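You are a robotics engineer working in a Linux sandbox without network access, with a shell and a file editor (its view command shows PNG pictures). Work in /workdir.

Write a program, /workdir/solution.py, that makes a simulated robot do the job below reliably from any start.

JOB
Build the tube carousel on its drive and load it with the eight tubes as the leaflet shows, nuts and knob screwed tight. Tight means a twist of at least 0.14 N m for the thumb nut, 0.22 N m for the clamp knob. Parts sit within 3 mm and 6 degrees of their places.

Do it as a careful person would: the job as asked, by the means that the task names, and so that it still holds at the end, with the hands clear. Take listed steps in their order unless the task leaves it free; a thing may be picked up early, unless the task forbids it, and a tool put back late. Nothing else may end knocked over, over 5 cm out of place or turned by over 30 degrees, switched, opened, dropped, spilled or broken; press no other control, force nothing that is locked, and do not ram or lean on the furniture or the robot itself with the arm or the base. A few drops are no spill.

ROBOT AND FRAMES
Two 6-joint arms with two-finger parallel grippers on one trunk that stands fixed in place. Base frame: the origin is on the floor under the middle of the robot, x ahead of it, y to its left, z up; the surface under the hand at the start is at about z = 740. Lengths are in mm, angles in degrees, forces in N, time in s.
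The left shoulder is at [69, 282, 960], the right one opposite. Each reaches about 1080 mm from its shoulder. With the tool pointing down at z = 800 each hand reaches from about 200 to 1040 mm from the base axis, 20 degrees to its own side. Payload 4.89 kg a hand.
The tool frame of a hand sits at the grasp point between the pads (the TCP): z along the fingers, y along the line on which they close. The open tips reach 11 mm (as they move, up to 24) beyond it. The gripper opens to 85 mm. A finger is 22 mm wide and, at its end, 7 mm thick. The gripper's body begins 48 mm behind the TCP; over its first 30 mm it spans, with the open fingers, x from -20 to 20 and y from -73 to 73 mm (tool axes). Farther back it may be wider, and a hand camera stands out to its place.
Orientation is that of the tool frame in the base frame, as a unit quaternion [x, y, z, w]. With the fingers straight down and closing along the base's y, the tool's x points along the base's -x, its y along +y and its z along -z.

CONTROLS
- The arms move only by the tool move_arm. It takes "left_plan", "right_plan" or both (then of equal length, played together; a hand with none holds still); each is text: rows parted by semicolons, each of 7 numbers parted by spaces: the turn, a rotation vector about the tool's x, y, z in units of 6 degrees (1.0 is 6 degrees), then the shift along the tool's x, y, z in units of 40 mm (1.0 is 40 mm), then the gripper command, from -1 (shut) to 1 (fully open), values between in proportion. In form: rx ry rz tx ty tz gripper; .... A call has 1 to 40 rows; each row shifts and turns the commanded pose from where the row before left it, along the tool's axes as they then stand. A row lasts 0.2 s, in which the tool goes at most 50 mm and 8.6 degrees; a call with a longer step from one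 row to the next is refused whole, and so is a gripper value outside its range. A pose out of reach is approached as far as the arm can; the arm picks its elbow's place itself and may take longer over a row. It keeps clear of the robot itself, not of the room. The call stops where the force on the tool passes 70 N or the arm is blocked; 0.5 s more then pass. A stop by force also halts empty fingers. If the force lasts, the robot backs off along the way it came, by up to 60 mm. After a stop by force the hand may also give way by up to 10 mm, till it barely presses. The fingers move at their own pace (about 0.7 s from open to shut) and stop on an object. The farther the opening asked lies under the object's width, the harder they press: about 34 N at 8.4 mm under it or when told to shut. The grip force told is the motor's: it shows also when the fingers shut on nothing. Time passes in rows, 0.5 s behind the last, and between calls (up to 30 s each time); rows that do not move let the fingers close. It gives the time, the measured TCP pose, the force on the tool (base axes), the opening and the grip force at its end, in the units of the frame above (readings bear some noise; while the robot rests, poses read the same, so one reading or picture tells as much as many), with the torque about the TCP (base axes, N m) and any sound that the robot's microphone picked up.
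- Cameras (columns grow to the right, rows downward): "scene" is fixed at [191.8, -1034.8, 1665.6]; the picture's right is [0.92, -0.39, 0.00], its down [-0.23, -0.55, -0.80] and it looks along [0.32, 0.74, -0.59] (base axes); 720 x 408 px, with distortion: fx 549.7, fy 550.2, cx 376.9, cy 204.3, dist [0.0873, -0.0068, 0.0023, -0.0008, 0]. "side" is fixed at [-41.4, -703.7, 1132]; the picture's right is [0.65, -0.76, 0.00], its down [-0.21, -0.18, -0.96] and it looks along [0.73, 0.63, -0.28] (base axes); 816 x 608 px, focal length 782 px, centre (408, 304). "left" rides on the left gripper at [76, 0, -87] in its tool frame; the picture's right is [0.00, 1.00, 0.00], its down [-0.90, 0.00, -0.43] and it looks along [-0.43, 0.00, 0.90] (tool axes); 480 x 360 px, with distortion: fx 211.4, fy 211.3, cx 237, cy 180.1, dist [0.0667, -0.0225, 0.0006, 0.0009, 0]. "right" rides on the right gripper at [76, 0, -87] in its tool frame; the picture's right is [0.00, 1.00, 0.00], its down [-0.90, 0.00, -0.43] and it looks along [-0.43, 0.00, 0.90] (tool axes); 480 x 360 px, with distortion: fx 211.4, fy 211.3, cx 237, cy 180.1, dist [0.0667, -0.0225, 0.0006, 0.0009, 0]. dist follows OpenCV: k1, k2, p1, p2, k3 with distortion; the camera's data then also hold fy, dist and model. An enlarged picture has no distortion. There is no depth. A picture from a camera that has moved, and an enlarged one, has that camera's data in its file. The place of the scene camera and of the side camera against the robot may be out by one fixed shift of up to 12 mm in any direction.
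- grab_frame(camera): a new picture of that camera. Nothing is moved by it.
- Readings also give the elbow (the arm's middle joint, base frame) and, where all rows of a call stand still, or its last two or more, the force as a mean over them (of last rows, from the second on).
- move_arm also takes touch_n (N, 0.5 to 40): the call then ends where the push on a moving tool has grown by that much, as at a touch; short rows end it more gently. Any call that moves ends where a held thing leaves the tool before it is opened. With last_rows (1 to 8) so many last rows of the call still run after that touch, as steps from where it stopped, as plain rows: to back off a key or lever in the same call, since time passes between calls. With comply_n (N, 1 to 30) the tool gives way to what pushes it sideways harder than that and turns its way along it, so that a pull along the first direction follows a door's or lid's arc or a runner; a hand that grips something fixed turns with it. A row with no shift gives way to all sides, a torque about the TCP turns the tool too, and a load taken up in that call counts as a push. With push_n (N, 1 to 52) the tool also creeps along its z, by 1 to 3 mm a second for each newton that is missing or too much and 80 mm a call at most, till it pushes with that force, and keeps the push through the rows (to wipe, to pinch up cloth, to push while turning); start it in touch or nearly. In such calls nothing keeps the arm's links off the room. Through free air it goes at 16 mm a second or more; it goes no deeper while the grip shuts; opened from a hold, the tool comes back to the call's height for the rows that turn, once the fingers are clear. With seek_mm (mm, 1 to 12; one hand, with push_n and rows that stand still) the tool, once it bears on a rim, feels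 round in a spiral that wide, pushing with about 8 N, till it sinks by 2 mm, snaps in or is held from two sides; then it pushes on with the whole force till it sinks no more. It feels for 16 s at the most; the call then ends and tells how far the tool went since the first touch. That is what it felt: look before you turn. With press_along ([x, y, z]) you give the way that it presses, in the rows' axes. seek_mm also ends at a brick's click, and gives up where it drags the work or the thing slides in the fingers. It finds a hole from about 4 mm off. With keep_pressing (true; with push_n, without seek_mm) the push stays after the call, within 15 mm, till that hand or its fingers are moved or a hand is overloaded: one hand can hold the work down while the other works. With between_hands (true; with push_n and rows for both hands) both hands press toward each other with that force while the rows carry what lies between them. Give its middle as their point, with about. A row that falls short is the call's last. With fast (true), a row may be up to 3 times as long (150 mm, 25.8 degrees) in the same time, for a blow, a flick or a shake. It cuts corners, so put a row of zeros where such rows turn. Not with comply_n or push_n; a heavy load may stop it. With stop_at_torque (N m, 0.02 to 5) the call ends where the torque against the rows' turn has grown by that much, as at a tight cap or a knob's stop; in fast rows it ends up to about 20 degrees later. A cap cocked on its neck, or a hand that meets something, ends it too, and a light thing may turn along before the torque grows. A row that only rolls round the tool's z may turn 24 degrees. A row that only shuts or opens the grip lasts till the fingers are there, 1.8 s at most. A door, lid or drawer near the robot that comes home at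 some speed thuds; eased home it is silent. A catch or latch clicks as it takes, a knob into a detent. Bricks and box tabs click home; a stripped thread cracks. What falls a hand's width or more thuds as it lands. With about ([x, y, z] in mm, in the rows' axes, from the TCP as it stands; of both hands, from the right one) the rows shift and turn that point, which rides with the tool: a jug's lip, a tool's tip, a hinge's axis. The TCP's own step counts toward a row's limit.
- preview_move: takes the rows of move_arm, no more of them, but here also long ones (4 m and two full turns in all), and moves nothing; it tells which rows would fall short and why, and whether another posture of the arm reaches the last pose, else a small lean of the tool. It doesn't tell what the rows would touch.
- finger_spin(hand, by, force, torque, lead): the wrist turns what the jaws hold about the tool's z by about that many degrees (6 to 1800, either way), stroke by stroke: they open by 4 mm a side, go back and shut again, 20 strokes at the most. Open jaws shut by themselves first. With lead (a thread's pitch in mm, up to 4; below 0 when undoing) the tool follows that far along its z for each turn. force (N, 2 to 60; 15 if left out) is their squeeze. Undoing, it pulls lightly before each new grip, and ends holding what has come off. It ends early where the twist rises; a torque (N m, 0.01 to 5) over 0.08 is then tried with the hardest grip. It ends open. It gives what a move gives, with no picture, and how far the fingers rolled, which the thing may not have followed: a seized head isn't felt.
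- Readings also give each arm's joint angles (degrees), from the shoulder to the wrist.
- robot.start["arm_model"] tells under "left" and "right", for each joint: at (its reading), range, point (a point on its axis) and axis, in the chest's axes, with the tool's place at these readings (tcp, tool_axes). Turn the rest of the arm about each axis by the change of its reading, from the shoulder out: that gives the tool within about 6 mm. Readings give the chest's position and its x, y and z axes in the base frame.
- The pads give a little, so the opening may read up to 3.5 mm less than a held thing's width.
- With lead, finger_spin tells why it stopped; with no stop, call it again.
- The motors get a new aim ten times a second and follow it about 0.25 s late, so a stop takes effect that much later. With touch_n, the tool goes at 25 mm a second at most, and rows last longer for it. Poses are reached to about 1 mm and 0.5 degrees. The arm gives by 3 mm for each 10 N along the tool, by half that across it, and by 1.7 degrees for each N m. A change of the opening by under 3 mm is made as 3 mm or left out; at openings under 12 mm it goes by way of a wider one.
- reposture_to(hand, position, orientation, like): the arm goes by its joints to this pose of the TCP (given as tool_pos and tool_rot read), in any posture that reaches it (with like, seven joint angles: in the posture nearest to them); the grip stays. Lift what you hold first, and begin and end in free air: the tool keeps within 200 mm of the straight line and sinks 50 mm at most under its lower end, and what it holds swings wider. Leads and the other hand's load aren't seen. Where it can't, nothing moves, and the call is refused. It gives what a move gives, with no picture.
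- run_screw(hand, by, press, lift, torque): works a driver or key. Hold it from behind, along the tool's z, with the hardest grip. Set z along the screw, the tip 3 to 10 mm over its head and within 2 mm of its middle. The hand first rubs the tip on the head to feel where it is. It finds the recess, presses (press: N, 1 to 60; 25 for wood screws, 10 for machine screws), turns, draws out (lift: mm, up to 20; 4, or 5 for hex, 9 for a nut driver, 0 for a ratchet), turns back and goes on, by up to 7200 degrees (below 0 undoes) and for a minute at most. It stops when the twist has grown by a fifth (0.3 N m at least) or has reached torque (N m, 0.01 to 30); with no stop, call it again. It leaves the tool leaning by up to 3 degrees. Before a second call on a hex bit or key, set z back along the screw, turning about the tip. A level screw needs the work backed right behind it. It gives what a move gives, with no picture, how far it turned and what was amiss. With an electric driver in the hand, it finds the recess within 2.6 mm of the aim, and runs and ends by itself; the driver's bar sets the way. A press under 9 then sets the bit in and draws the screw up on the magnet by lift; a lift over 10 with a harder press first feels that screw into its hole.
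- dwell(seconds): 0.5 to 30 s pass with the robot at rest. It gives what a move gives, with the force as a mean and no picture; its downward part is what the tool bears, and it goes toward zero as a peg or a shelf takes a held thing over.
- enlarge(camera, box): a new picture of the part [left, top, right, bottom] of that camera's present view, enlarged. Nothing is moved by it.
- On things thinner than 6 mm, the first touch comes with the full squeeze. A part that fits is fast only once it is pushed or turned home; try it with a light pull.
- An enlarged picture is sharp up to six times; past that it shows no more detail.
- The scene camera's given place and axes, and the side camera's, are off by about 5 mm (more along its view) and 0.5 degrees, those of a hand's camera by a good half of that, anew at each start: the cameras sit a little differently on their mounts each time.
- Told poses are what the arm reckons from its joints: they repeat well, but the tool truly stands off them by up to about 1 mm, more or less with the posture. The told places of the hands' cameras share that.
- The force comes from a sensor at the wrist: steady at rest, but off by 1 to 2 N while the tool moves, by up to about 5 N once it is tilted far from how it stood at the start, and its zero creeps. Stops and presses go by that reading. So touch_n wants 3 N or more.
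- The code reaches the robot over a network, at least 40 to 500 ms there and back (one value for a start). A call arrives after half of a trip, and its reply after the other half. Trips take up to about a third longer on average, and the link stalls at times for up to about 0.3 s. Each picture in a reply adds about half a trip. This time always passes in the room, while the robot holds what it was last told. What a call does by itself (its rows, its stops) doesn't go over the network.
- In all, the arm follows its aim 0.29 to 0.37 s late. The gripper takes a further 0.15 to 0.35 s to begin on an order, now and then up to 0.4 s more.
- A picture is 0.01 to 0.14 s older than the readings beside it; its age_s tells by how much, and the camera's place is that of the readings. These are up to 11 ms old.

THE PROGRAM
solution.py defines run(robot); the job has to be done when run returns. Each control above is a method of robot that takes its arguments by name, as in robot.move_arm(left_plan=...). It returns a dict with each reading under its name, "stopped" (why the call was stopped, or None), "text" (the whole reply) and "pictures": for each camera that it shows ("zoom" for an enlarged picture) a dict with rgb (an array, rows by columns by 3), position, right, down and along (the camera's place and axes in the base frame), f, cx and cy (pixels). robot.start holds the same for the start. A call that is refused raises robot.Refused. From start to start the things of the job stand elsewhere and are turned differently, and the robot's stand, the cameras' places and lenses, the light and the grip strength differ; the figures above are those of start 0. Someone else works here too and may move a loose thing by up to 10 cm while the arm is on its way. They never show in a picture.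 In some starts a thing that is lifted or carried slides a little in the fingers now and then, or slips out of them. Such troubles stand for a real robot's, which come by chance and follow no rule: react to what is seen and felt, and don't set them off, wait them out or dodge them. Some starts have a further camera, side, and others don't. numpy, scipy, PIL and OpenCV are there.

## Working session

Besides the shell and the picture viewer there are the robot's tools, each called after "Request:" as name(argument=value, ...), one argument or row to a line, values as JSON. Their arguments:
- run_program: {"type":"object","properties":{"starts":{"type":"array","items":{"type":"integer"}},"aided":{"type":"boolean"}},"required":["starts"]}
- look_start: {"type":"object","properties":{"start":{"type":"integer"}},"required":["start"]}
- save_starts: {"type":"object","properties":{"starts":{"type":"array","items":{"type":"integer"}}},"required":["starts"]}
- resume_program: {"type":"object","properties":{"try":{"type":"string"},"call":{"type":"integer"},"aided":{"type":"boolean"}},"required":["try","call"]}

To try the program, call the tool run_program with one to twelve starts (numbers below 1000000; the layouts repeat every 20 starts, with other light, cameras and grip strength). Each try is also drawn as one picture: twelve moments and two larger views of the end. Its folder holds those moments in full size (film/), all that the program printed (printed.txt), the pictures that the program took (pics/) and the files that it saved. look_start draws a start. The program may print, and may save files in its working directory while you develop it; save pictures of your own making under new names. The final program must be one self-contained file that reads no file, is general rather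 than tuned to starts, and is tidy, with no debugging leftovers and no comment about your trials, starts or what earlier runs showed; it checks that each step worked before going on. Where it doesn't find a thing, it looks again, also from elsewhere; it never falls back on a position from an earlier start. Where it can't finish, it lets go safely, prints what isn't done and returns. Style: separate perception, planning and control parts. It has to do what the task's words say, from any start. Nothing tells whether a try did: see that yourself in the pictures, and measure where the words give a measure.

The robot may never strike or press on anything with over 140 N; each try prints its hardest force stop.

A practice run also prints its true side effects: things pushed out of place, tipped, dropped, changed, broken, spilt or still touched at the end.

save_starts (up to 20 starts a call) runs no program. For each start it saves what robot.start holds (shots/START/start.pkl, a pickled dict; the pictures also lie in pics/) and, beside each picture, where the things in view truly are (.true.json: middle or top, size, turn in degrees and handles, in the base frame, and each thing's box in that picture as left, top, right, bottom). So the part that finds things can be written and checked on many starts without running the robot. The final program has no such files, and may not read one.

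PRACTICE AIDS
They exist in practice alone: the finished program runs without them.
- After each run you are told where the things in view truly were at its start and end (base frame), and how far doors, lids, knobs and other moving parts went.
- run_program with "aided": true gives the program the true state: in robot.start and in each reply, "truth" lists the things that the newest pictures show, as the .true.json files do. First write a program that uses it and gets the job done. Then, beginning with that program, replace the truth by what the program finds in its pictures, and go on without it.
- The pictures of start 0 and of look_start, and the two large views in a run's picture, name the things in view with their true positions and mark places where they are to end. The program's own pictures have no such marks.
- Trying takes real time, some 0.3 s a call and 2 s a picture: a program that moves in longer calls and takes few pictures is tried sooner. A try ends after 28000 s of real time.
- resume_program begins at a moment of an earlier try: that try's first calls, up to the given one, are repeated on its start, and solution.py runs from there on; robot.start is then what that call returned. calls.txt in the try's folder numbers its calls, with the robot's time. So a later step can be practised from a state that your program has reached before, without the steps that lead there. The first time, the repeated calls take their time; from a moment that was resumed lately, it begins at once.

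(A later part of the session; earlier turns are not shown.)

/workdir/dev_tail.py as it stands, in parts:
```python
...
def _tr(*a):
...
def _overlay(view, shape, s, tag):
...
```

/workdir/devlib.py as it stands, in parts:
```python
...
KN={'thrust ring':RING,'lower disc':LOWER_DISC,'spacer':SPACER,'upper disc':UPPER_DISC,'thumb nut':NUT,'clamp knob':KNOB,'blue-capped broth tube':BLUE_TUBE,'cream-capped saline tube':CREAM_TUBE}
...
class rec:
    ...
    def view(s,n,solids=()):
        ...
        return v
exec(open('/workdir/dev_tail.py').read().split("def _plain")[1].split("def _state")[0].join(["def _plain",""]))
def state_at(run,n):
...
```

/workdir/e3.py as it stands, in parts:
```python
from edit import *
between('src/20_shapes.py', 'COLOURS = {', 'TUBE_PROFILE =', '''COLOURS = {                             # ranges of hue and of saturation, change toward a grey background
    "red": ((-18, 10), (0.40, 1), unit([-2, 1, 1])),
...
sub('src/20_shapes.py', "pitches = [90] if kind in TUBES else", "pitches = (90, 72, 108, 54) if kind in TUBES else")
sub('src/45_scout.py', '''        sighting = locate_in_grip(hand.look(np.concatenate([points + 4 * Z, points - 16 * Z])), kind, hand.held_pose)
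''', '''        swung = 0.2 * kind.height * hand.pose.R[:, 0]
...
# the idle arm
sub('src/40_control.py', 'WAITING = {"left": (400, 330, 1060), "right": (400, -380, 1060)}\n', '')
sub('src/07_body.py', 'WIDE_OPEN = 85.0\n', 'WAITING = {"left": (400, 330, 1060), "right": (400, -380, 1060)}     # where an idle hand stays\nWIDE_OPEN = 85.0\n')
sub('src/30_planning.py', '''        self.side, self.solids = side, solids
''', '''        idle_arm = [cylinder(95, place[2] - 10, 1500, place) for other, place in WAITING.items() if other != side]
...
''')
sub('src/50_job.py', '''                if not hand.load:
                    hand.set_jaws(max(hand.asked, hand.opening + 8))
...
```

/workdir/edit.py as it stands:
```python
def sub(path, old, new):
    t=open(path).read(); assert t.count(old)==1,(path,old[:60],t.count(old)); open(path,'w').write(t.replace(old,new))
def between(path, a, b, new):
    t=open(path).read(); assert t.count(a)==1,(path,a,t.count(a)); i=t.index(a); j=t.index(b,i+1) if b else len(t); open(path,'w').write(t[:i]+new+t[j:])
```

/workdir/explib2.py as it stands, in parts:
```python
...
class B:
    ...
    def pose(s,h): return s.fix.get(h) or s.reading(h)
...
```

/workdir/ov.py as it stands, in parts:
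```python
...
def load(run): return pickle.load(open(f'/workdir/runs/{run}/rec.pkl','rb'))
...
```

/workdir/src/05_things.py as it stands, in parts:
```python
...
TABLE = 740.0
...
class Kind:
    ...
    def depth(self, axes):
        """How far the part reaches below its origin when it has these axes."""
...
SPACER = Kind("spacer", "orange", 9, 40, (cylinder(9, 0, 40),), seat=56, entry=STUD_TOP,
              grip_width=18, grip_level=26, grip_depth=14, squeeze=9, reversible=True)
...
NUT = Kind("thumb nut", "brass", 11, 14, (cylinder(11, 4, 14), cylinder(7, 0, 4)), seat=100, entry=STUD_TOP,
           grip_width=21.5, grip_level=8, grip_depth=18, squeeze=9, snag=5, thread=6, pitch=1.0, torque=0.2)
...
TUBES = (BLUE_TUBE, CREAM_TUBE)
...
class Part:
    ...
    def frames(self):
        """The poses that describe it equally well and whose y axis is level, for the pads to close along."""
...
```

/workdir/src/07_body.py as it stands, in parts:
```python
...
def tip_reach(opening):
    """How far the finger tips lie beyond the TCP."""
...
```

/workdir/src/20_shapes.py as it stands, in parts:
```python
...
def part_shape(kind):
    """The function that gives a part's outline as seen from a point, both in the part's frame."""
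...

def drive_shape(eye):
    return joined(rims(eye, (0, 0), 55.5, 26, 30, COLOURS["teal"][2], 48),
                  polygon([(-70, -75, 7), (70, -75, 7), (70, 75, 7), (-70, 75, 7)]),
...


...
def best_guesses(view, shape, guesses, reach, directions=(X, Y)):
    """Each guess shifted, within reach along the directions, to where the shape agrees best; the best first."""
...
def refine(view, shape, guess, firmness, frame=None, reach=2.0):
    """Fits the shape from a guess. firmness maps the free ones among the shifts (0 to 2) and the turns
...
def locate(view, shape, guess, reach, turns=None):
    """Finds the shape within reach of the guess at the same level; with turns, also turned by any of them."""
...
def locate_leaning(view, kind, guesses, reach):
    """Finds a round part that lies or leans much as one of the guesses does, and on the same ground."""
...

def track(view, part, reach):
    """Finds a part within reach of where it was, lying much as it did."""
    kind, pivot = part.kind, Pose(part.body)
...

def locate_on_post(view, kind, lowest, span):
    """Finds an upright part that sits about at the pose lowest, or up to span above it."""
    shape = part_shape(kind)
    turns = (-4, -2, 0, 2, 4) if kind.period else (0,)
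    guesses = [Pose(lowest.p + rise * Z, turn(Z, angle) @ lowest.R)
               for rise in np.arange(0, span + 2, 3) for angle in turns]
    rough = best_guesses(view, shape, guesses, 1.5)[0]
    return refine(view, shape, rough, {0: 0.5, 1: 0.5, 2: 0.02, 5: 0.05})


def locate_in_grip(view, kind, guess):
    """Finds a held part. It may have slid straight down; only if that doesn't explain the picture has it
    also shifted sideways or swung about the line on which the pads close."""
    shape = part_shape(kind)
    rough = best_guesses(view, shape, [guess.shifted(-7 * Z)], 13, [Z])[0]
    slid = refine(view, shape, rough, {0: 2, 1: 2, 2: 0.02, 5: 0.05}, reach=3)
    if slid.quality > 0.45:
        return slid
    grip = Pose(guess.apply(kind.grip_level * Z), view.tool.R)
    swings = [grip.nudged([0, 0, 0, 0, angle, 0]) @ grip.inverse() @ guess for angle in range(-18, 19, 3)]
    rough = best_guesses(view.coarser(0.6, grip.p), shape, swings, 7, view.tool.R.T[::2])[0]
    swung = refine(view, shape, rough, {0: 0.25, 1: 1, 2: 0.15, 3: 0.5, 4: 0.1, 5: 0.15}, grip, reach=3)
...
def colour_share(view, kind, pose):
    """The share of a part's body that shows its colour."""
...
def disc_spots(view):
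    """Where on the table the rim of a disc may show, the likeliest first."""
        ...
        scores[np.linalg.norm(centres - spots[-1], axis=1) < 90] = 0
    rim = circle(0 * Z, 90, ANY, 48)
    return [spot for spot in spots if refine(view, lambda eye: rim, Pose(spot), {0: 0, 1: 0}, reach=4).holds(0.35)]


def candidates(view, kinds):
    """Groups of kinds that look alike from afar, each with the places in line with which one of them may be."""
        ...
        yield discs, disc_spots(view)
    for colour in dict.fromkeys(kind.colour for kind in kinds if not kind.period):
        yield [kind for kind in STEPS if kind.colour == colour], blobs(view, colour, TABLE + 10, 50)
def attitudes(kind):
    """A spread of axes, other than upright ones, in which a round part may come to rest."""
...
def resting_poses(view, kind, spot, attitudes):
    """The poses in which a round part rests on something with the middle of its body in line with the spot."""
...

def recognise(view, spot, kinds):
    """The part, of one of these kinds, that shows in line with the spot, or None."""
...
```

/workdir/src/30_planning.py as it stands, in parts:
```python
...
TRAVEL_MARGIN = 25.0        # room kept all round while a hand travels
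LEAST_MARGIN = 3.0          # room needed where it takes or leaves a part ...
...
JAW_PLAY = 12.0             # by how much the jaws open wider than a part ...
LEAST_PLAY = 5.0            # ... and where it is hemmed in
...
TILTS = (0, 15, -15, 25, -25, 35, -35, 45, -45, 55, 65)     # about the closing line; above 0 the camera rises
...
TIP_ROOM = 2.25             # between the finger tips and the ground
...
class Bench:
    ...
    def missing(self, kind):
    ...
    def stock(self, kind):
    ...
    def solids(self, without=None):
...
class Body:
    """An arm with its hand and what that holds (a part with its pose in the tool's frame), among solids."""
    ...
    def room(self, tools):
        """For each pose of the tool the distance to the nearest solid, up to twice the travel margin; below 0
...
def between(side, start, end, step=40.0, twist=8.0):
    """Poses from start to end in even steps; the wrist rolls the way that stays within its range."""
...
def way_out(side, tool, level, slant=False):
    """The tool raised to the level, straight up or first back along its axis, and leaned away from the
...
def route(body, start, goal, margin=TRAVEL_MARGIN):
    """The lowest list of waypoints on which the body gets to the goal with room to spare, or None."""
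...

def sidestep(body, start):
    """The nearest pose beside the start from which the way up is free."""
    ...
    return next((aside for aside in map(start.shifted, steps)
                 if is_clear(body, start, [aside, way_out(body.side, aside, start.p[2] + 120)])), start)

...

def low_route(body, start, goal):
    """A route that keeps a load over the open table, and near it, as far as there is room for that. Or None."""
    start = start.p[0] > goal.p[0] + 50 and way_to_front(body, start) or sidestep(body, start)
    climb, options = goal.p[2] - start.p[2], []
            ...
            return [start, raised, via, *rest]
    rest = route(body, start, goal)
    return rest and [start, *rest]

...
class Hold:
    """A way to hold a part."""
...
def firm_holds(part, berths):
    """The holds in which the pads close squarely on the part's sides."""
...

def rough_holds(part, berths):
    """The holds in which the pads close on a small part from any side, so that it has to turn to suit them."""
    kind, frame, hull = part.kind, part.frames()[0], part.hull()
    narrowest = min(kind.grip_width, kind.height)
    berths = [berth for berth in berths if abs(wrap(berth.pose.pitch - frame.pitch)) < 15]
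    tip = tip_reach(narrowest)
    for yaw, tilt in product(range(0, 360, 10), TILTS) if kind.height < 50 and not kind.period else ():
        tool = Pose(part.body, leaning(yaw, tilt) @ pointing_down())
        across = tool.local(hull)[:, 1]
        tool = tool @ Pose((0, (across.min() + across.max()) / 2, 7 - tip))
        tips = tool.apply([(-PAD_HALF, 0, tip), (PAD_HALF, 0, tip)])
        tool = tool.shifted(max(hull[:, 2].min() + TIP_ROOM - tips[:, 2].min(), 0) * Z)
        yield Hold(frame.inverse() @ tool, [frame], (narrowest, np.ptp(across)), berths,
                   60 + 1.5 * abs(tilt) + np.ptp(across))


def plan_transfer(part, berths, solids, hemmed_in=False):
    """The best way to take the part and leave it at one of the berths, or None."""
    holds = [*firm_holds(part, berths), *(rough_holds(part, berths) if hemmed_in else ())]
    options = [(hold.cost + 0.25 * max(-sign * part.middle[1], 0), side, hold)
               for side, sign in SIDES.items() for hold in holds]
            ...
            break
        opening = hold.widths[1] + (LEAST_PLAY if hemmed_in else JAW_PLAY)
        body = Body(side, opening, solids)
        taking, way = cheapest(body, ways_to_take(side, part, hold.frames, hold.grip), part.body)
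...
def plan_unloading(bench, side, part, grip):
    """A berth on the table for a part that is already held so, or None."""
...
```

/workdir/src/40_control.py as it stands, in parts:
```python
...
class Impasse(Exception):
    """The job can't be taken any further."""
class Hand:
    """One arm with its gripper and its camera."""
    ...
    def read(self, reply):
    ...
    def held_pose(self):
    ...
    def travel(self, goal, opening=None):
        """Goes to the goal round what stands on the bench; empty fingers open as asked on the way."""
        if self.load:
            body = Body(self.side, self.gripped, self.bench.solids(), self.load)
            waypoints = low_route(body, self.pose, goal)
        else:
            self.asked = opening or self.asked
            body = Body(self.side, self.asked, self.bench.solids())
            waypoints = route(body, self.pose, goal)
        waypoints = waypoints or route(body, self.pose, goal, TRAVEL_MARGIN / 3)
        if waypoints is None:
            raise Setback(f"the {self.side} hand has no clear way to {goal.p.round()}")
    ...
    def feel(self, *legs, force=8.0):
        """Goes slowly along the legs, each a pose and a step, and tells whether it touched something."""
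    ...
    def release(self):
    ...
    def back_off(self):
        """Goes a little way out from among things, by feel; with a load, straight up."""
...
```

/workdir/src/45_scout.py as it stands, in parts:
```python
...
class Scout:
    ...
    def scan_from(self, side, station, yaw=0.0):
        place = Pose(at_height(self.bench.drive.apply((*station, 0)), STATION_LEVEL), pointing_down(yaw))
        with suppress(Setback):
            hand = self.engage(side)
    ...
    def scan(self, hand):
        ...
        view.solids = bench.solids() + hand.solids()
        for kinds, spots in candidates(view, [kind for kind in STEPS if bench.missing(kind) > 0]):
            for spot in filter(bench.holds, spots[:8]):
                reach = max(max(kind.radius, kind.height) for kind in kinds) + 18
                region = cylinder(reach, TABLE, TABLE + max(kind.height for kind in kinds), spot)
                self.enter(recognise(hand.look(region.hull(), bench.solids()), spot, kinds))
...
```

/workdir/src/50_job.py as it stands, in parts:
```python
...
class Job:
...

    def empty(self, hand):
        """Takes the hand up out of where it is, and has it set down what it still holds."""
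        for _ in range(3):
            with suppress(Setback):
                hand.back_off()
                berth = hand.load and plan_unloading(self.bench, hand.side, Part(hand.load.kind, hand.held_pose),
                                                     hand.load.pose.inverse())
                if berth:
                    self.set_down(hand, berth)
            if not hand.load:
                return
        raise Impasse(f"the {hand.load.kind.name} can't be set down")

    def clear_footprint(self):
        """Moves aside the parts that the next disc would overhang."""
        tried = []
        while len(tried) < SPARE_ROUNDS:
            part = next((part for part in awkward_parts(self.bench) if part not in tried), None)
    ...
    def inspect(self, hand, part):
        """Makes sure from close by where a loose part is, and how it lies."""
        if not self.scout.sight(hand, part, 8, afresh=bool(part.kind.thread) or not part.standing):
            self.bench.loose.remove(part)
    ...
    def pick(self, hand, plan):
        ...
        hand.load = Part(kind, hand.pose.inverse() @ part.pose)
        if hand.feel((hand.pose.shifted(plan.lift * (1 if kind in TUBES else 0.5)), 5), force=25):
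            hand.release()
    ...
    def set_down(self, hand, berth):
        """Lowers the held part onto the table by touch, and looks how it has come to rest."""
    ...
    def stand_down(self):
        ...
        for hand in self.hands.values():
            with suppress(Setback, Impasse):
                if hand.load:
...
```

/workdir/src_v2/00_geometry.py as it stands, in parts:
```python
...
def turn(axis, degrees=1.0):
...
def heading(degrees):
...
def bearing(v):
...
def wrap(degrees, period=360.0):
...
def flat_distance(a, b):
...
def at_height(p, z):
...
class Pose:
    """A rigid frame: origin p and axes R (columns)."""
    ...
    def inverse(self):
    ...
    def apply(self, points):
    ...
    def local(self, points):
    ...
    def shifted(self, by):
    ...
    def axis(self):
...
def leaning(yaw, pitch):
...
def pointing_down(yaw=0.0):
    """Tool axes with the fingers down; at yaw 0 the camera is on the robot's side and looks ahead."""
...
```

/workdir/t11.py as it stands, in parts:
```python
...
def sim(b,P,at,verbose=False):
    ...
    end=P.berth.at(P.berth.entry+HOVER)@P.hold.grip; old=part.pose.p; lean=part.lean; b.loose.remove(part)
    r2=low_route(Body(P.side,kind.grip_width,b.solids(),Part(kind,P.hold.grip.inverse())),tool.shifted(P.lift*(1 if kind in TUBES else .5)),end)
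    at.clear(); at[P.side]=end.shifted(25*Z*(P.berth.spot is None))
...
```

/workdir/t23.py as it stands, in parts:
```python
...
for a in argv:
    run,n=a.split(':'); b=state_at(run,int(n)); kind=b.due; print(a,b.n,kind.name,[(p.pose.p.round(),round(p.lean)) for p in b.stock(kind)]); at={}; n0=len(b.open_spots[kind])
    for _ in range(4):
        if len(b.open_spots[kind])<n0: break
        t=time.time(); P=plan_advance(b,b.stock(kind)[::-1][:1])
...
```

```bash
cd /workdir && cat > t24.py <<'E'
exec(open('devlib.py').read())
b=state_at('018_start4',194); part=b.stock(SPACER)[0]; S=b.solids(part); print(b.leaflet.p,b.leaflet.yaw,b.rack.p)
res=[]
for side in ('left',):
  body=Body(side,23,S)
  for cant in (0,15,-15,30,-30):
    T=[(yaw,tilt,Pose(part.pose.p+32*Z,leaning(yaw,tilt)@turn(X,cant)@pointing_down())@Pose((0,0,-17))) for yaw in range(0,360,10) for tilt in range(-45,66,10)]
    r=body.room([t for *_,t in T]); ru=np.min([body.room([t.shifted(z*Z) for *_,t in T]) for z in (15,30,45)],0)
    for i in np.argsort(-r)[:3]:
        t=T[i][2]; H=t.apply(body.balls[:,:3]); d=np.array([s.distance(H)-body.balls[:,3] for s in S]); k=np.unravel_index(d.argmin(),d.shape)
        print(side,cant,T[i][:2],r[i].round(1),ru[i].round(1),'solid',S[k[0]].pose.p.round(),S[k[0]].half,'hand',body.balls[k[1]].round())
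E
python3 t24.py
```

```text
[ 788.54 -138.56  740.  ] 0.07159612677879429 [779.01 224.96 740.  ]
left 0 (120, 15) 3.1 1.6 solid [ 866. -138.  874.] [153.5 213.    5. ] hand [ 11. -12.  17.   0.]
left 0 (300, -5) 2.8 2.3 solid [ 866. -138.  874.] [153.5 213.    5. ] hand [-11. -12.  24.   0.]
left 0 (120, 5) 2.8 2.3 solid [ 866. -138.  874.] [153.5 213.    5. ] hand [11. 12. 24.  0.]
left 15 (300, -25) 0.8 3.0 solid [803. 150. 836.] [9.2 8. ] hand [ 20.  66. -48.   0.]
left 15 (110, 15) 0.5 -2.5 solid [ 866. -138.  874.] [153.5 213.    5. ] hand [ 11. -12.  17.   0.]
left 15 (300, -15) 0.3 2.9 solid [ 866. -138.  874.] [153.5 213.    5. ] hand [-11. -12.  24.   0.]
left -15 (300, -5) 1.5 1.0 solid [ 866. -138.  874.] [153.5 213.    5. ] hand [ -42.    0. -100.   22.]
left -15 (110, 15) 1.1 0.1 solid [ 866. -138.  874.] [153.5 213.    5. ] hand [ 11. -12.  17.   0.]
left -15 (290, -5) 0.9 -1.3 solid [ 866. -138.  874.] [153.5 213.    5. ] hand [-11.  12.  10.   0.]
left 30 (290, -25) 0.1 1.7 solid [ 866. -138.  874.] [153.5 213.    5. ] hand [-11. -12.  24.   0.]
left 30 (290, -15) -0.7 1.1 solid [ 866. -138.  874.] [153.5 213.    5. ] hand [-11. -12.  24.   0.]
left 30 (280, -15) -0.8 -1.6 solid [ 866. -138.  874.] [153.5 213.    5. ] hand [-11.  12.  17.   0.]
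left -30 (110, 25) 0.1 1.7 solid [ 866. -138.  874.] [153.5 213.    5. ] hand [11. 12. 24.  0.]
left -30 (110, 15) -0.7 1.1 solid [ 866. -138.  874.] [153.5 213.    5. ] hand [11. 12. 24.  0.]
left -30 (100, 15) -0.8 -1.6 solid [ 866. -138.  874.] [153.5 213.    5. ] hand [ 11. -12.  17.   0.]
```

```bash
cd /workdir && cat > e4.py <<'E'
from edit import *
sub('src/30_planning.py', '''    holds = [*firm_holds(part, berths), *(rough_holds(part, berths) if hemmed_in else ())]
''', '''    holds, play = list(firm_holds(part, berths)), JAW_PLAY
    if hemmed_in:
        holds, play = holds + list(rough_holds(part, berths)), LEAST_PLAY
        solids = [solid.grown(0.5 - LEAST_MARGIN) for solid in solids]
''')
sub('src/30_planning.py', "        opening = hold.widths[1] + (LEAST_PLAY if hemmed_in else JAW_PLAY)\n", "        opening = hold.widths[1] + play\n")
E
PYTHONPATH=. python3 e4.py; python3 t23.py 018_start4:194; (timeout 560 python3 t19.py 1 24 near > /tmp/n1.txt & timeout 560 python3 t19.py 2 24 near > /tmp/n2.txt; wait); cat /tmp/n1.txt /tmp/n2.txt | grep -c case; cat /tmp/n1.txt /tmp/n2.txt | grep -B1 NONE | cut -c1-150
```

```text
018_start4:194 (194, 'state advance') spacer [(array([799.,  81., 740.]), 0)]
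   10.9s [18 18]   spacer [799.  81.] lean 0>-0 table left tilt 15>15 roll 117>-0 cost 100 [-3. 12. 45.] [[(796, 90, 802), (796, 90, 860), (558, 149, 860), (558, 149, 800)]] 1.0s
   0.2s [18 18]   spacer [554. 150.] lean 0>-0  left tilt 0>0 roll -0>-3 cost 19 [ 0.  0. 45.] [[(554, 150, 802), (554, 150, 952), (650, -46, 952), (650, -46, 915)]] 0.7s
48
case 4 start 2 blue-capped tube 90 [-16. -98.] az -14 gap 3
   NONE 12.8s
--
case 20 start 14 blue-capped tube 90 [ 35. 109.] az -21 gap 10
   NONE 10.5s
--
case 12 start 12 blue-capped tube 90 [  54. -100.] az 24 gap 9
   NONE 8.7s
--
case 16 start 10 thumb nut 49 [ 83. -23.] az -39 gap 3
   NONE 30.8s
--
case 18 start 16 thumb nut 180 [88. -7.] az -13 gap 8
   NONE 51.3s
--
case 20 start 17 blue-capped tube 90 [90. 12.] az 78 gap 3
   NONE 11.9s
```

```bash
cd /workdir && cat > e5.py <<'E'
from edit import *
between('src/30_planning.py', 'def rough_holds(part, berths):', 'def plan_transfer(', '''def rough_holds(part, berths):
    """The holds in which the pads close on a part from any side, so that it has to turn to suit them."""
    kind, frame = part.kind, part.frames()[0]
    hull = np.concatenate([solid.hull(3) for solid in part.solids()])
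    narrowest = min(kind.grip_width, kind.height)
    berths = [berth for berth in berths if abs(wrap(berth.pose.pitch - frame.pitch)) < 15]
    tip = tip_reach(narrowest)
    for level, yaw, tilt in product((kind.grip_level, *kind.spare_levels[-1:]), range(0, 360, 10), TILTS):
        tool = Pose(part.pose.apply(level * Z), leaning(yaw, tilt) @ pointing_down()) @ Pose((7 - tip) * Z)
        tips = tool.apply([(-PAD_HALF, 0, tip), (PAD_HALF, 0, tip)])
        tool = tool.shifted(max(hull[:, 2].min() + TIP_ROOM - tips[:, 2].min(), 0) * Z)
        points = tool.local(hull)
        across = points[(np.abs(points[:, 0]) < PAD_HALF + 3) & (points[:, 2] < tip + 3), 1]
        if len(across) and narrowest - 3 < np.ptp(across) < 55:
            grip = frame.inverse() @ tool @ Pose((across.min() + across.max()) / 2 * Y)
            yield Hold(grip, [frame], (narrowest, np.ptp(across)), berths, 40 + 1.5 * abs(tilt) + 2 * np.ptp(across))


''')
sub('src/30_planning.py', "    if hemmed_in:\n", "    if hemmed_in and not part.kind.period:\n")
sub('src/30_planning.py', "    hull = np.concatenate([solid.hull(3) for solid in part.solids()])\n", "    hull = part.hull(3)\n")
sub('src/50_job.py', "plan.lift * (1 if kind in TUBES else 0.5)", "plan.lift * (1 if kind in TUBES and part.standing else 0.5)")
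t=open('t11.py').read().replace("(1 if kind in TUBES else .5)","(1 if kind in TUBES and part.standing else .5)"); open('t11.py','w').write(t)
t=open('t19.py').read().replace("    n0=len(b.open_spots[kind])\n","    n0=len(b.open_spots[kind])\n    if len(argv)>3 and str(i) not in argv[3].split(','): continue\n"); open('t19.py','w').write(t)
E
PYTHONPATH=. python3 e5.py; (timeout 560 python3 t19.py 1 24 near 4,20 > /tmp/n1.txt & timeout 560 python3 t19.py 2 24 near 12,16,18,20 > /tmp/n2.txt; wait); cat /tmp/n1.txt /tmp/n2.txt | grep -B1 "^  " | grep -v "^--" | cut -c1-190;  python3 t23.py 018_start9:393 | head -2
```

```text
case 4 start 2 blue-capped tube 90 [-16. -98.] az -14 gap 3
   16.8s   blue-capped tube [600. -46.] lean 90>90 table right tilt 35>35 roll 127>-0 cost 187 [ 20. -24.  45.] [[(611, -176, 790), (611, -176, 818), (567, -206, 818), (567, -206, 788)]] 0.4
   0.1s   blue-capped tube [ 639. -145.] lean 90>-0 table right tilt 45>45 roll 42>2 cost 70 [ 0.  0. 45.] [[(570, -214, 789), (570, -214, 819), (621, -175, 858), (621, -175, 858)]] 0.3s
case 20 start 14 blue-capped tube 90 [ 35. 109.] az -21 gap 10
   9.4s   blue-capped tube [602. 117.] lean 90>90 table left tilt 15>15 roll -47>68 cost 143 [ 0.  0. 45.] [[(525, 208, 790), (548, 190, 788)]] 0.2s
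   0.2s   blue-capped tube [554. 180.] lean 90>-0 table left tilt 35>55 roll 72>6 cost 88 [ 0.  0. 45.] [[(554, 275, 791), (535, 230, 855)]] 0.2s
case 12 start 12 blue-capped tube 90 [  54. -100.] az 24 gap 9
   10.3s   blue-capped tube [ 623. -130.] lean 90>90 table right tilt 15>15 roll -32>32 cost 155 [ 0.  0. 45.] [[(706, -101, 790), (728, -109, 878), (560, -192, 878), (560, -192, 788)]] 0.9s
   0.3s   blue-capped tube [ 554. -280.] lean 90>-0 table right tilt 15>75 roll 72>159 cost 126 [ 0.  0. 45.] [[(554, -189, 791), (554, -189, 821), (559, -248, 851), (559, -248, 851)]] 0.3s
case 16 start 10 thumb nut 49 [ 83. -23.] az -39 gap 3
   NONE 30.9s
case 18 start 16 thumb nut 180 [88. -7.] az -13 gap 8
   NONE 52.3s
case 20 start 17 blue-capped tube 90 [90. 12.] az 78 gap 3
   14.5s   blue-capped tube [694.   4.] lean 90>90 table left tilt 15>15 roll -129>3 cost 181 [ 0.  0. 45.] [None] 5.0s
   0.1s   blue-capped tube [ 604. -160.] lean 90>-0 table right tilt 45>45 roll -16>1 cost 69 [ 0.  0. 45.] [[(506, -160, 789), (506, -160, 819), (571, -155, 858), (571, -155, 858)]] 0.3s
018_start9:393 (393, 'state advance') clamp knob [(array([415., 560., 760.]), 90)]
   2.4s [22. 36.]   clamp knob [415. 560.] lean 90>90 table left tilt 35>35 roll 65>-44 cost 189 [ 0.  0. 45.] [[(426, 557, 796), (527, 333, 794)]] 0.1s
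```

```bash
cd /workdir && cat > e6.py <<'E'
from edit import *
sub('src/20_shapes.py', '''def track(view, part, reach):
''', '''def locate_leaning_disc(view, kind, spot, reach):
    """Finds a disc that rests with one edge on the table, within reach of the spot: first its rim, then the rest."""
    shape, sightings = part_shape(kind), []
    leans = [turn(heading(toward), lean) for lean in range(6, 55, 6) for toward in np.arange(0, 360, 360 / lean)]
    guesses = [Pose(at_height(spot, TABLE + kind.depth(axes)), axes) for axes in leans]
    for pose in best_guesses(view.coarser(max(reach / 30, 2.5), guesses[0].p), disc_rim, guesses, reach)[:12]:
        pose = refine(view, disc_rim, pose, {0: 0, 1: 0, 2: 0.2, 3: 0.1, 4: 0.1}, reach=8).pose
        spins = [pose @ Pose(R=turn(Z, spin)) for spin in np.arange(0, kind.period, 3.0)]
        pose = best_guesses(view.coarser(1.2, pose.p), shape, spins, 4)[0]
        for near in (4.0, 2.0):
            sighting = refine(view, shape, pose, dict.fromkeys(range(6), 0.02), reach=near)
            pose = sighting.pose
        sightings.append(sighting)
    return max(sightings, key=lambda sighting: sighting.evidence)


def track(view, part, reach):
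''')
sub('src/20_shapes.py', '''def drive_shape(eye):
''', '''def disc_rim(eye):
    return circle(0 * Z, 90, ANY, 48)


def drive_shape(eye):
''')
sub('src/20_shapes.py', '''    rim = circle(0 * Z, 90, ANY, 48)
    return [spot for spot in spots if refine(view, lambda eye: rim, Pose(spot), {0: 0, 1: 0}, reach=4).holds(0.35)]''',
'''    return [spot for spot in spots if refine(view, disc_rim, Pose(spot), {0: 0, 1: 0}, reach=4).holds(0.35)]''')
E
PYTHONPATH=. python3 e6.py; grep -h "locate .* disc" runs/017*/trace.txt runs/018*/trace.txt | grep " 740\. *\]" | awk '{k=$4; q=""; for(i=1;i<=NF;i++){ if($i~/^q/) q=$i; if($i~/^v/) v=$i; if($i=="col") c=$(i+1)}; if(c>0.5) printf "%s:%s/%s ", substr(k,1,1),q,v}' | fold -w 200
cat > x_disc.py <<'E'


# ---------------- drops of discs only; logs views and goes on by the truth if need be ----------------
_N = {}
def _pick(self, hand, plan):
    if _D['rng'] is None: _D['rng'] = np.random.default_rng(int(abs(self.bench.drive.p.sum()) * 1000))
    kind = plan.part.kind; _D['rows'] = None
    if kind.period and plan.berth.spot is not None and _N.get(kind, 0) < 3:
        _N[kind] = _N.get(kind, 0) + 1; _D['want'] = _D['rng'].uniform(25, 150)
    else: _D['want'] = None
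    return _pick0(self, hand, plan)
_follow1 = Hand.follow
def _follow2(self, tools, **options):
    if self.load and _D.get('want'):
        tools = [t for a, b in zip([self.pose] + tools, tools) for t in ([b] if not 'touch_n' in options else [b])]
        k = next((i for i, t in enumerate(tools) if flat_distance(t.p, self.bench.drive.p) < _D['want']), None)
        if k is not None: _D['rows'], _D['want'] = k, None
    return _follow1(self, tools, **options)
def _advance2(self, kind):
    if kind is NUT: raise Impasse('end of test')
    return _advance(self, kind)
Job.pick, Hand.follow, Job.advance = _pick, _follow2, _advance2
E
```

```text
l:q0.91/v1.00 u:q0.23/v0.68 u:q0.86/v1.00 l:q0.84/v0.86 l:q0.81/v0.74 u:q0.74/v0.89 u:q0.73/v0.69 l:q0.91/v1.00 u:q0.61/v0.82 l:q0.85/v0.87 l:q0.84/v0.72 u:q0.72/v0.91 u:q0.58/v0.66 l:q0.40/v0.57 l:q0
.92/v1.00 u:q0.05/v0.62 u:q0.64/v0.73 l:q0.82/v0.88 l:q0.81/v0.70 u:q0.73/v0.88 u:q0.61/v0.62 l:q0.89/v1.00 u:q0.64/v0.81 l:q0.82/v0.87 l:q0.83/v0.72 u:q0.72/v0.89 u:q0.61/v0.71 u:q0.10/v0.77 l:q0.88/
v1.00 u:q0.80/v1.00 l:q0.80/v0.87 l:q0.70/v0.74 u:q0.72/v0.89 u:q0.71/v0.66 l:q0.92/v1.00 u:q0.59/v0.68 l:q0.79/v0.87 l:q0.76/v0.72 u:q0.76/v0.90 u:q0.75/v0.66 l:q0.86/v1.00 u:q0.62/v0.64 l:q0.85/v0.8
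7 l:q0.76/v0.73 u:q0.70/v0.90 u:q0.70/v0.71 l:q0.93/v1.00 u:q0.62/v0.84 l:q0.84/v0.87 l:q0.81/v0.70 u:q0.75/v0.90 u:q0.77/v0.66 
```

```bash
cd /workdir && cat > e7.py <<'E'
from edit import *
between('src/20_shapes.py', 'def candidates(view, kinds):', '    for colour in dict', '''def candidates(view, kinds, fallen):
    """Groups of kinds that look alike from afar, each with the places in line with which one of them may be.
    A part of the kind fallen may have been dropped."""
    discs = [kind for kind in kinds if kind.period]
    if discs:
        yield discs, disc_spots(view)
    if fallen in discs:
        yield [fallen], [locate_leaning_disc(view, fallen, view.tool.p, 150).pose.p]
''')
between('src/20_shapes.py', '''    shape = part_shape(kind)
    if kind.period:
        return [locate(view, shape, Pose(at_height(spot''', 'def recognise(', '''    shape = part_shape(kind)
    if kind.period:
        found = [locate(view, shape, Pose(at_height(spot, TABLE)), 6, np.arange(0, kind.period, 3.0))]
    else:
        level = [turn(Y, pitch) for pitch in ((0, 180) if kind.thread else (0,))]
        found = [locate(view, shape, pose, 12) for pose in resting_poses(view, kind, spot, level)]
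    if any(sighting.holds(0.75) for sighting in found):
        return found
    if kind.period:
        tilted = locate_leaning_disc(view, kind, spot, 30)
    else:
        guesses = resting_poses(view, kind, spot, attitudes(kind))
        tilted = guesses and locate_leaning(view, kind, guesses, 5)
    if tilted and abs(tilted.pose.axis[2]) < (0.998 if kind.period else 0.97):
        found.append(replace(tilted, quality=tilted.quality - 0.08))
    return found


''')
sub('src/45_scout.py', "if bench.missing(kind) > 0]):", "if bench.missing(kind) > 0], bench.due):")
sub('src/45_scout.py', "region = cylinder(reach, TABLE, TABLE + max(kind.height for kind in kinds), spot)", "region = cylinder(reach, TABLE, spot[2] + max(kind.height for kind in kinds), spot)")
sub('src/50_job.py', "afresh=bool(part.kind.thread) or not part.standing)", "afresh=part.kind.thread or part.kind.period or not part.standing)")
sub('src/30_planning.py', '''def sidestep(body, start):''', '''def sidestep(body, start, margin):''')
sub('src/30_planning.py', "way_out(body.side, aside, start.p[2] + 120)])), start)", "way_out(body.side, aside, start.p[2] + 120)], margin)), start)")
sub('src/30_planning.py', "def low_route(body, start, goal):", "def low_route(body, start, goal, margin=TRAVEL_MARGIN):")
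sub('src/30_planning.py', "or sidestep(body, start)", "or sidestep(body, start, margin)")
sub('src/30_planning.py', "    rest = route(body, start, goal)\n", "    rest = route(body, start, goal, margin)\n")
between('src/40_control.py', "        if self.load:\n            body = Body(self.side, self.gripped", "        if waypoints is None", '''        self.asked = opening or self.asked
        body = Body(self.side, self.gripped if self.load else self.asked, self.bench.solids(), self.load)
        plan = low_route if self.load else route
        waypoints = plan(body, self.pose, goal) or plan(body, self.pose, goal, TRAVEL_MARGIN / 4)
''')
between('src/50_job.py', "    def empty(self, hand):", "    def clear_footprint", '''    def empty(self, hand):
        """Takes the hand out of where it is, and has it set down what it still holds: at a roomy place if it can."""
        for _ in range(2):
            with suppress(Setback):
                hand.back_off()
                berth = hand.load and plan_unloading(self.bench, hand.side, Part(hand.load.kind, hand.held_pose),
                                                     hand.load.pose.inverse())
                if berth:
                    self.set_down(hand, berth)
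            if not hand.load:
                return
        with suppress(Setback):
            hand.feel((hand.pose.shifted((TABLE - hand.held_pose.p[2]) * Z), 4), force=5)
            hand.release()
        hand.back_off()

''')
sub('src/50_job.py', "with suppress(Setback, Impasse):", "with suppress(Setback):")
sub('dev_tail.py', "def recognise(view, spot, kinds):", '''_ldisc = locate_leaning_disc
def locate_leaning_disc(view, kind, spot, reach):
    t = _time.process_time(); s = _ldisc(view, kind, spot, reach)
    _tr('  leaning', kind.name, s.pose.p, 'lean %.1f az %.0f q%.2f v%.2f col %.2f %.1fs' % (Part(kind, s.pose).lean, bearing(s.pose.axis), s.quality, s.visible, colour_share(view, kind, s.pose), _time.process_time() - t))
    _overlay(view, part_shape(kind), s, 'lean ' + kind.name); return s
def recognise(view, spot, kinds):''')
E
PYTHONPATH=. python3 e7.py; cat x_fall.py x_disc.py > /tmp/x.py; ./build.sh dev /tmp/x.py; cat > t25.py <<'E'
exec(open('devlib.py').read())
import re
run='018_start5'; R=rec(run)
for l in open(f'runs/{run}/trace.txt'):
    m=re.match(r'(\d+) \d+ +locate (\w+ disc) \[([^\]]*)\].* q([\d.]+)',l)
    if m and '740' in m[3] and float(m[4])>.5:
        kind=KN[m[2]]; v=R.view(int(m[1])); p=np.array(m[3].split(),float)
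        for reach in (30,150):
            t=time.time(); s=locate_leaning_disc(v,kind,p,reach); print(m[1],kind.name,m[4],reach,s.pose.p-p,'lean %.1f q%.2f %.1fs'%(Part(kind,s.pose).lean,s.quality,time.time()-t))
E
python3 t25.py
```

```text
2125 solution.py
42 lower disc 0.92 30 [ 0.2  -0.26 -0.78] lean 0.3 q0.91 3.0s
42 lower disc 0.92 150 [ 0.2  -0.25 -0.77] lean 0.3 q0.91 9.7s
49 upper disc 0.59 30 [ 0.59 -1.4  -1.02] lean 0.4 q0.57 3.0s
49 upper disc 0.59 150 [ 0.64 -1.51 -1.1 ] lean 0.4 q0.56 8.1s
99 lower disc 0.79 30 [ 0.05 -0.02 -0.24] lean 0.3 q0.85 3.1s
99 lower disc 0.79 150 [ 0.05 -0.02 -0.23] lean 0.3 q0.85 8.1s
102 lower disc 0.76 30 [-1.   -0.22  0.14] lean 0.6 q0.58 2.7s
102 lower disc 0.76 150 [-1.97 -0.8   1.13] lean 0.5 q0.52 7.5s
185 upper disc 0.76 30 [-0.04 -0.02  0.26] lean 0.0 q0.75 2.8s
185 upper disc 0.76 150 [107.99   4.55   7.05] lean 7.7 q0.30 7.1s
188 upper disc 0.75 30 [0.04 0.01 0.04] lean 0.3 q0.76 2.6s
188 upper disc 0.75 150 [  -1.44 -120.68   66.85] lean 48.0 q0.00 7.6s
```

Request:
run_program(
  starts=[10,11,12,13],
  aided=true,
)

```text
start 10: the program ran to its end; ended at 1338 s after 760 calls; force stops 0; side effects: none; picture: runs/019_start10/film.png
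truly, at the start (base frame, mm): thrust ring middle [408.0, 153.0, 746.0], turned -165.0 degrees; lower disc middle [623.0, 187.0, 772.0], turned -86.0 degrees; upper disc middle [594.0, -271.0, 751.0], turned -1.0 degrees; spacer middle [860.0, 436.0, 760.0], turned 108.0 degrees; spacer middle [528.0, 351.0, 760.0], turned -34.0 degrees; spacer middle [489.0, 204.0, 760.0], turned -7.0 degrees; spacer middle [584.0, 391.0, 760.0], turned 76.0 degrees; cream-capped saline tube middle [755.0, 300.0, 794.0], turned -90.0 degrees; cream-capped saline tube middle [803.0, 250.0, 794.0], turned -90.0 degrees; blue-capped broth tube middle [755.0, 200.0, 794.0], turned -90.0 degrees; blue-capped broth tube middle [803.0, 150.0, 794.0], turned -90.0 degrees; blue-capped broth tube middle [755.0, 250.0, 794.0], turned -90.0 degrees; blue-capped broth tube middle [803.0, 300.0, 794.0], turned -90.0 degrees; cream-capped saline tube middle [803.0, 200.0, 794.0], turned -90.0 degrees; cream-capped saline tube middle [755.0, 150.0, 794.0], turned -90.0 degrees; thumb nut middle [672.0, -124.0, 747.0], turned 94.0 degrees
truly, at the end (base frame, mm): thrust ring middle [614.0, -9.0, 782.0], turned -178.0 degrees; lower disc middle [614.0, -10.0, 820.0], turned -87.0 degrees; upper disc middle [602.0, -112.0, 802.0], turned -6.0 degrees; spacer middle [581.0, -47.0, 816.0], turned 69.0 degrees; spacer middle [577.0, 23.0, 816.0], turned -72.0 degrees; spacer middle [651.0, -43.0, 816.0], turned -20.0 degrees; spacer middle [647.0, 27.0, 816.0], turned 79.0 degrees; cream-capped saline tube middle [755.0, 300.0, 794.0], turned -90.0 degrees; cream-capped saline tube middle [803.0, 250.0, 794.0], turned -90.0 degrees; blue-capped broth tube middle [755.0, 200.0, 794.0], turned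 -90.0 degrees; blue-capped broth tube middle [803.0, 150.0, 794.0], turned -90.0 degrees; blue-capped broth tube middle [755.0, 250.0, 794.0], turned -90.0 degrees; blue-capped broth tube middle [803.0, 300.0, 794.0], turned -90.0 degrees; cream-capped saline tube middle [803.0, 200.0, 794.0], turned -90.0 degrees; cream-capped saline tube middle [755.0, 150.0, 794.0], turned -90.0 degrees; thumb nut middle [672.0, -124.0, 747.0], turned 94.0 degrees
Setback: the lower disc was dropped.
Setback: the lower disc was dropped.
Setback: the lower disc was dropped.
Setback: the upper disc was dropped.
Setback: the fingers met something on their way to the upper disc.
Setback: the fingers met something on their way to the upper disc.
Setback: the fingers met something on their way to the upper disc.
Setback: the fingers met something on their way to the upper disc.
Setback: the fingers met something on their way to the upper disc.
Setback: the fingers met something on their way to the upper disc.
Setback: the fingers met something on their way to the upper disc.
Setback: the fingers met something on their way to the upper disc.
Setback: the fingers met something on their way to the upper disc.
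Setback: the fingers met something on their way to the upper disc.
Setback: the fingers met something on their way to the upper disc.
Setback: the fingers met something on their way to the upper disc.
Setback: the fingers met something on their way to the upper disc.
Setback: the fingers met something on their way to the upper disc.
Setback: the fingers met something on their way to the upper disc.
Setback: the fingers met something on their way to the upper disc.
Setback: the fingers met something on their way to the upper disc.
Setback: the fingers met something on their way to the upper disc.
Setback: the fingers met something on their way to the upper disc.
Setback: the fingers met something on their way to the upper disc.
Stopped: the upper disc doesn't get fitted. Not fitted: 1 x upper disc, 4 x thumb nut, 1 x clamp knob, 4 x blue-capped tube, 4 x cream-capped tube.

start 11: the program ran to its end; ended at 1164 s after 472 calls; force stops 0; side effects: none; picture: runs/019_start11/film.png
truly, at the start (base frame, mm): thrust ring middle [753.0, -95.0, 746.0], turned 71.0 degrees; lower disc middle [666.0, 186.0, 772.0], turned -82.0 degrees; upper disc middle [663.0, -257.0, 751.0], turned 168.0 degrees; spacer middle [578.0, 327.0, 760.0], turned -159.0 degrees; spacer middle [756.0, 322.0, 760.0], turned 79.0 degrees; spacer middle [518.0, 142.0, 760.0], turned -14.0 degrees; spacer middle [943.0, 246.0, 760.0], turned 134.0 degrees; cream-capped saline tube middle [805.0, 300.0, 794.0], turned -90.0 degrees; cream-capped saline tube middle [853.0, 250.0, 794.0], turned -90.0 degrees; blue-capped broth tube middle [805.0, 200.0, 794.0], turned -90.0 degrees; blue-capped broth tube middle [853.0, 150.0, 794.0], turned -90.0 degrees; blue-capped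 broth tube middle [805.0, 250.0, 794.0], turned -90.0 degrees; blue-capped broth tube middle [853.0, 300.0, 794.0], turned -90.0 degrees; cream-capped saline tube middle [853.0, 200.0, 794.0], turned -90.0 degrees; cream-capped saline tube middle [805.0, 150.0, 794.0], turned -90.0 degrees; thumb nut middle [528.0, -53.0, 747.0], turned 59.0 degrees
truly, at the end (base frame, mm): thrust ring middle [664.0, -11.0, 782.0], turned 113.0 degrees; lower disc middle [664.0, -10.0, 820.0], turned -92.0 degrees; upper disc middle [678.0, -112.0, 802.0], turned -173.0 degrees; spacer middle [630.0, 26.0, 816.0], turned 166.0 degrees; spacer middle [698.0, -46.0, 816.0], turned 33.0 degrees; spacer middle [700.0, 24.0, 816.0], turned 27.0 degrees; spacer middle [627.0, -43.0, 816.0], turned 130.0 degrees; cream-capped saline tube middle [805.0, 300.0, 794.0], turned -90.0 degrees; cream-capped saline tube middle [853.0, 250.0, 794.0], turned -90.0 degrees; blue-capped broth tube middle [805.0, 200.0, 794.0], turned -90.0 degrees; blue-capped broth tube middle [853.0, 150.0, 794.0], turned -90.0 degrees; blue-capped broth tube middle [805.0, 250.0, 794.0], turned -90.0 degrees; blue-capped broth tube middle [853.0, 300.0, 794.0], turned -90.0 degrees; cream-capped saline tube middle [853.0, 200.0, 794.0], turned -90.0 degrees; cream-capped saline tube middle [805.0, 150.0, 794.0], turned -90.0 degrees; thumb nut middle [528.0, -53.0, 747.0], turned 59.0 degrees
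Setback: the lower disc was dropped.
Setback: the lower disc was dropped.
Setback: the lower disc was dropped.
Setback: the upper disc was dropped.
Setback: the upper disc isn't where it was thought to be.
Setback: the upper disc was dropped.
Setback: the fingers met something on their way to the upper disc.
Setback: the fingers met something on their way to the upper disc.
Setback: the fingers met something on their way to the upper disc.
Setback: the fingers met something on their way to the upper disc.
Setback: the fingers met something on their way to the upper disc.
Setback: the fingers met something on their way to the upper disc.
Setback: the fingers met something on their way to the upper disc.
Setback: the fingers met something on their way to the upper disc.
Setback: the fingers met something on their way to the upper disc.
Setback: the fingers met something on their way to the upper disc.
Setback: the fingers met something on their way to the upper disc.
Setback: the fingers met something on their way to the upper disc.
Setback: the fingers met something on their way to the upper disc.
Setback: the fingers met something on their way to the upper disc.
Setback: the fingers met something on their way to the upper disc.
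Setback: the fingers met something on their way to the upper disc.
Setback: the fingers met something on their way to the upper disc.
Setback: the fingers met something on their way to the upper disc.
Stopped: the upper disc doesn't get fitted. Not fitted: 1 x upper disc, 4 x thumb nut, 1 x clamp knob, 4 x blue-capped tube, 4 x cream-capped tube.

start 12: the program ran to its end; ended at 749 s after 335 calls; force stops 0; side effects: none; picture: runs/019_start12/film.png
truly, at the start (base frame, mm): thrust ring middle [378.0, 99.0, 746.0], turned 21.0 degrees; lower disc middle [579.0, 180.0, 772.0], turned 151.0 degrees; upper disc middle [662.0, -250.0, 751.0], turned -88.0 degrees; spacer middle [484.0, 7.0, 760.0], turned 106.0 degrees; spacer middle [890.0, 326.0, 760.0], turned 96.0 degrees; spacer middle [569.0, 451.0, 760.0], turned -145.0 degrees; spacer middle [585.0, 341.0, 760.0], turned -148.0 degrees; cream-capped saline tube middle [755.0, 300.0, 794.0], turned -90.0 degrees; cream-capped saline tube middle [803.0, 250.0, 794.0], turned -90.0 degrees; blue-capped broth tube middle [755.0, 200.0, 794.0], turned -90.0 degrees; blue-capped broth tube middle [803.0, 150.0, 794.0], turned -90.0 degrees; blue-capped broth tube middle [755.0, 250.0, 794.0], turned -90.0 degrees; blue-capped broth tube middle [803.0, 300.0, 794.0], turned -90.0 degrees; cream-capped saline tube middle [803.0, 200.0, 794.0], turned -90.0 degrees; cream-capped saline tube middle [755.0, 150.0, 794.0], turned -90.0 degrees; thumb nut middle [579.0, -407.0, 747.0], turned 64.0 degrees
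truly, at the end (base frame, mm): thrust ring middle [614.0, -11.0, 782.0], turned 16.0 degrees; lower disc middle [614.0, -10.0, 820.0], turned 179.0 degrees; upper disc middle [615.0, -10.0, 847.0], turned 179.0 degrees; spacer middle [579.0, -44.0, 816.0], turned -172.0 degrees; spacer middle [648.0, -46.0, 816.0], turned 65.0 degrees; spacer middle [650.0, 25.0, 816.0], turned -85.0 degrees; spacer middle [580.0, 26.0, 816.0], turned 180.0 degrees; cream-capped saline tube middle [755.0, 300.0, 794.0], turned -90.0 degrees; cream-capped saline tube middle [803.0, 250.0, 794.0], turned -90.0 degrees; blue-capped broth tube middle [755.0, 200.0, 794.0], turned -90.0 degrees; blue-capped broth tube middle [803.0, 150.0, 794.0], turned -90.0 degrees; blue-capped broth tube middle [755.0, 250.0, 794.0], turned -90.0 degrees; blue-capped broth tube middle [803.0, 300.0, 794.0], turned -90.0 degrees; cream-capped saline tube middle [803.0, 200.0, 794.0], turned -90.0 degrees; cream-capped saline tube middle [755.0, 150.0, 794.0], turned -90.0 degrees; thumb nut middle [579.0, -407.0, 747.0], turned 64.0 degrees
Setback: the lower disc was dropped.
Setback: the lower disc was dropped.
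Setback: the lower disc was dropped.
Setback: the upper disc slipped out of the fingers.
Setback: the upper disc was dropped.
Setback: the upper disc was dropped.
Stopped: end of test. Not fitted: 4 x thumb nut, 1 x clamp knob, 4 x blue-capped tube, 4 x cream-capped tube.

start 13: the program ran to its end; ended at 947 s after 432 calls; force stops 0; side effects: none; picture: runs/019_start13/film.png
truly, at the start (base frame, mm): thrust ring middle [349.0, 21.0, 746.0], turned 139.0 degrees; lower disc middle [623.0, 242.0, 772.0], turned -91.0 degrees; upper disc middle [651.0, -197.0, 751.0], turned -177.0 degrees; spacer middle [745.0, 4.0, 760.0], turned -128.0 degrees; spacer middle [908.0, 357.0, 760.0], turned -44.0 degrees; spacer middle [725.0, 413.0, 760.0], turned -132.0 degrees; spacer middle [601.0, 366.0, 760.0], turned -46.0 degrees; cream-capped saline tube middle [755.0, 300.0, 794.0], turned -90.0 degrees; cream-capped saline tube middle [803.0, 250.0, 794.0], turned -90.0 degrees; blue-capped broth tube middle [755.0, 200.0, 794.0], turned -90.0 degrees; blue-capped broth tube middle [803.0, 150.0, 794.0], turned -90.0 degrees; blue-capped broth tube middle [755.0, 250.0, 794.0], turned -90.0 degrees; blue-capped broth tube middle [803.0, 300.0, 794.0], turned -90.0 degrees; cream-capped saline tube middle [803.0, 200.0, 794.0], turned -90.0 degrees; cream-capped saline tube middle [755.0, 150.0, 794.0], turned -90.0 degrees; thumb nut middle [360.0, -160.0, 747.0], turned 85.0 degrees
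truly, at the end (base frame, mm): thrust ring middle [613.0, -9.0, 782.0], turned 155.0 degrees; lower disc middle [614.0, -10.0, 820.0], turned -87.0 degrees; upper disc middle [591.0, 93.0, 807.0], turned -106.0 degrees; spacer middle [580.0, -46.0, 816.0], turned -115.0 degrees; spacer middle [651.0, -44.0, 816.0], turned -97.0 degrees; spacer middle [647.0, 27.0, 816.0], turned -89.0 degrees; spacer middle [577.0, 23.0, 816.0], turned -92.0 degrees; cream-capped saline tube middle [755.0, 300.0, 794.0], turned -90.0 degrees; cream-capped saline tube middle [803.0, 250.0, 794.0], turned -90.0 degrees; blue-capped broth tube middle [755.0, 200.0, 794.0], turned -90.0 degrees; blue-capped broth tube middle [803.0, 150.0, 794.0], turned -90.0 degrees; blue-capped broth tube middle [755.0, 250.0, 794.0], turned -90.0 degrees; blue-capped broth tube middle [803.0, 300.0, 794.0], turned -90.0 degrees; cream-capped saline tube middle [803.0, 200.0, 794.0], turned -90.0 degrees; cream-capped saline tube middle [755.0, 150.0, 794.0], turned -90.0 degrees; thumb nut middle [360.0, -160.0, 747.0], turned 85.0 degrees
Setback: the lower disc was dropped.
Setback: the lower disc was dropped.
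Setback: the lower disc was dropped.
Setback: the upper disc was dropped.
Setback: the upper disc was dropped.
Setback: the fingers met something on their way to the upper disc.
Setback: the fingers met something on their way to the upper disc.
Setback: the fingers met something on their way to the upper disc.
Setback: the fingers met something on their way to the upper disc.
Setback: the fingers met something on their way to the upper disc.
Setback: the fingers met something on their way to the upper disc.
Setback: the fingers met something on their way to the upper disc.
Setback: the fingers met something on their way to the upper disc.
Setback: the fingers met something on their way to the upper disc.
Setback: the fingers met something on their way to the upper disc.
Setback: the fingers met something on their way to the upper disc.
Setback: the fingers met something on their way to the upper disc.
Setback: the fingers met something on their way to the upper disc.
Setback: the fingers met something on their way to the upper disc.
Setback: the fingers met something on their way to the upper disc.
Setback: the fingers met something on their way to the upper disc.
Setback: the fingers met something on their way to the upper disc.
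Setback: the fingers met something on their way to the upper disc.
Stopped: the upper disc doesn't get fitted. Not fitted: 1 x upper disc, 4 x thumb nut, 1 x clamp knob, 4 x blue-capped tube, 4 x cream-capped tube.
```

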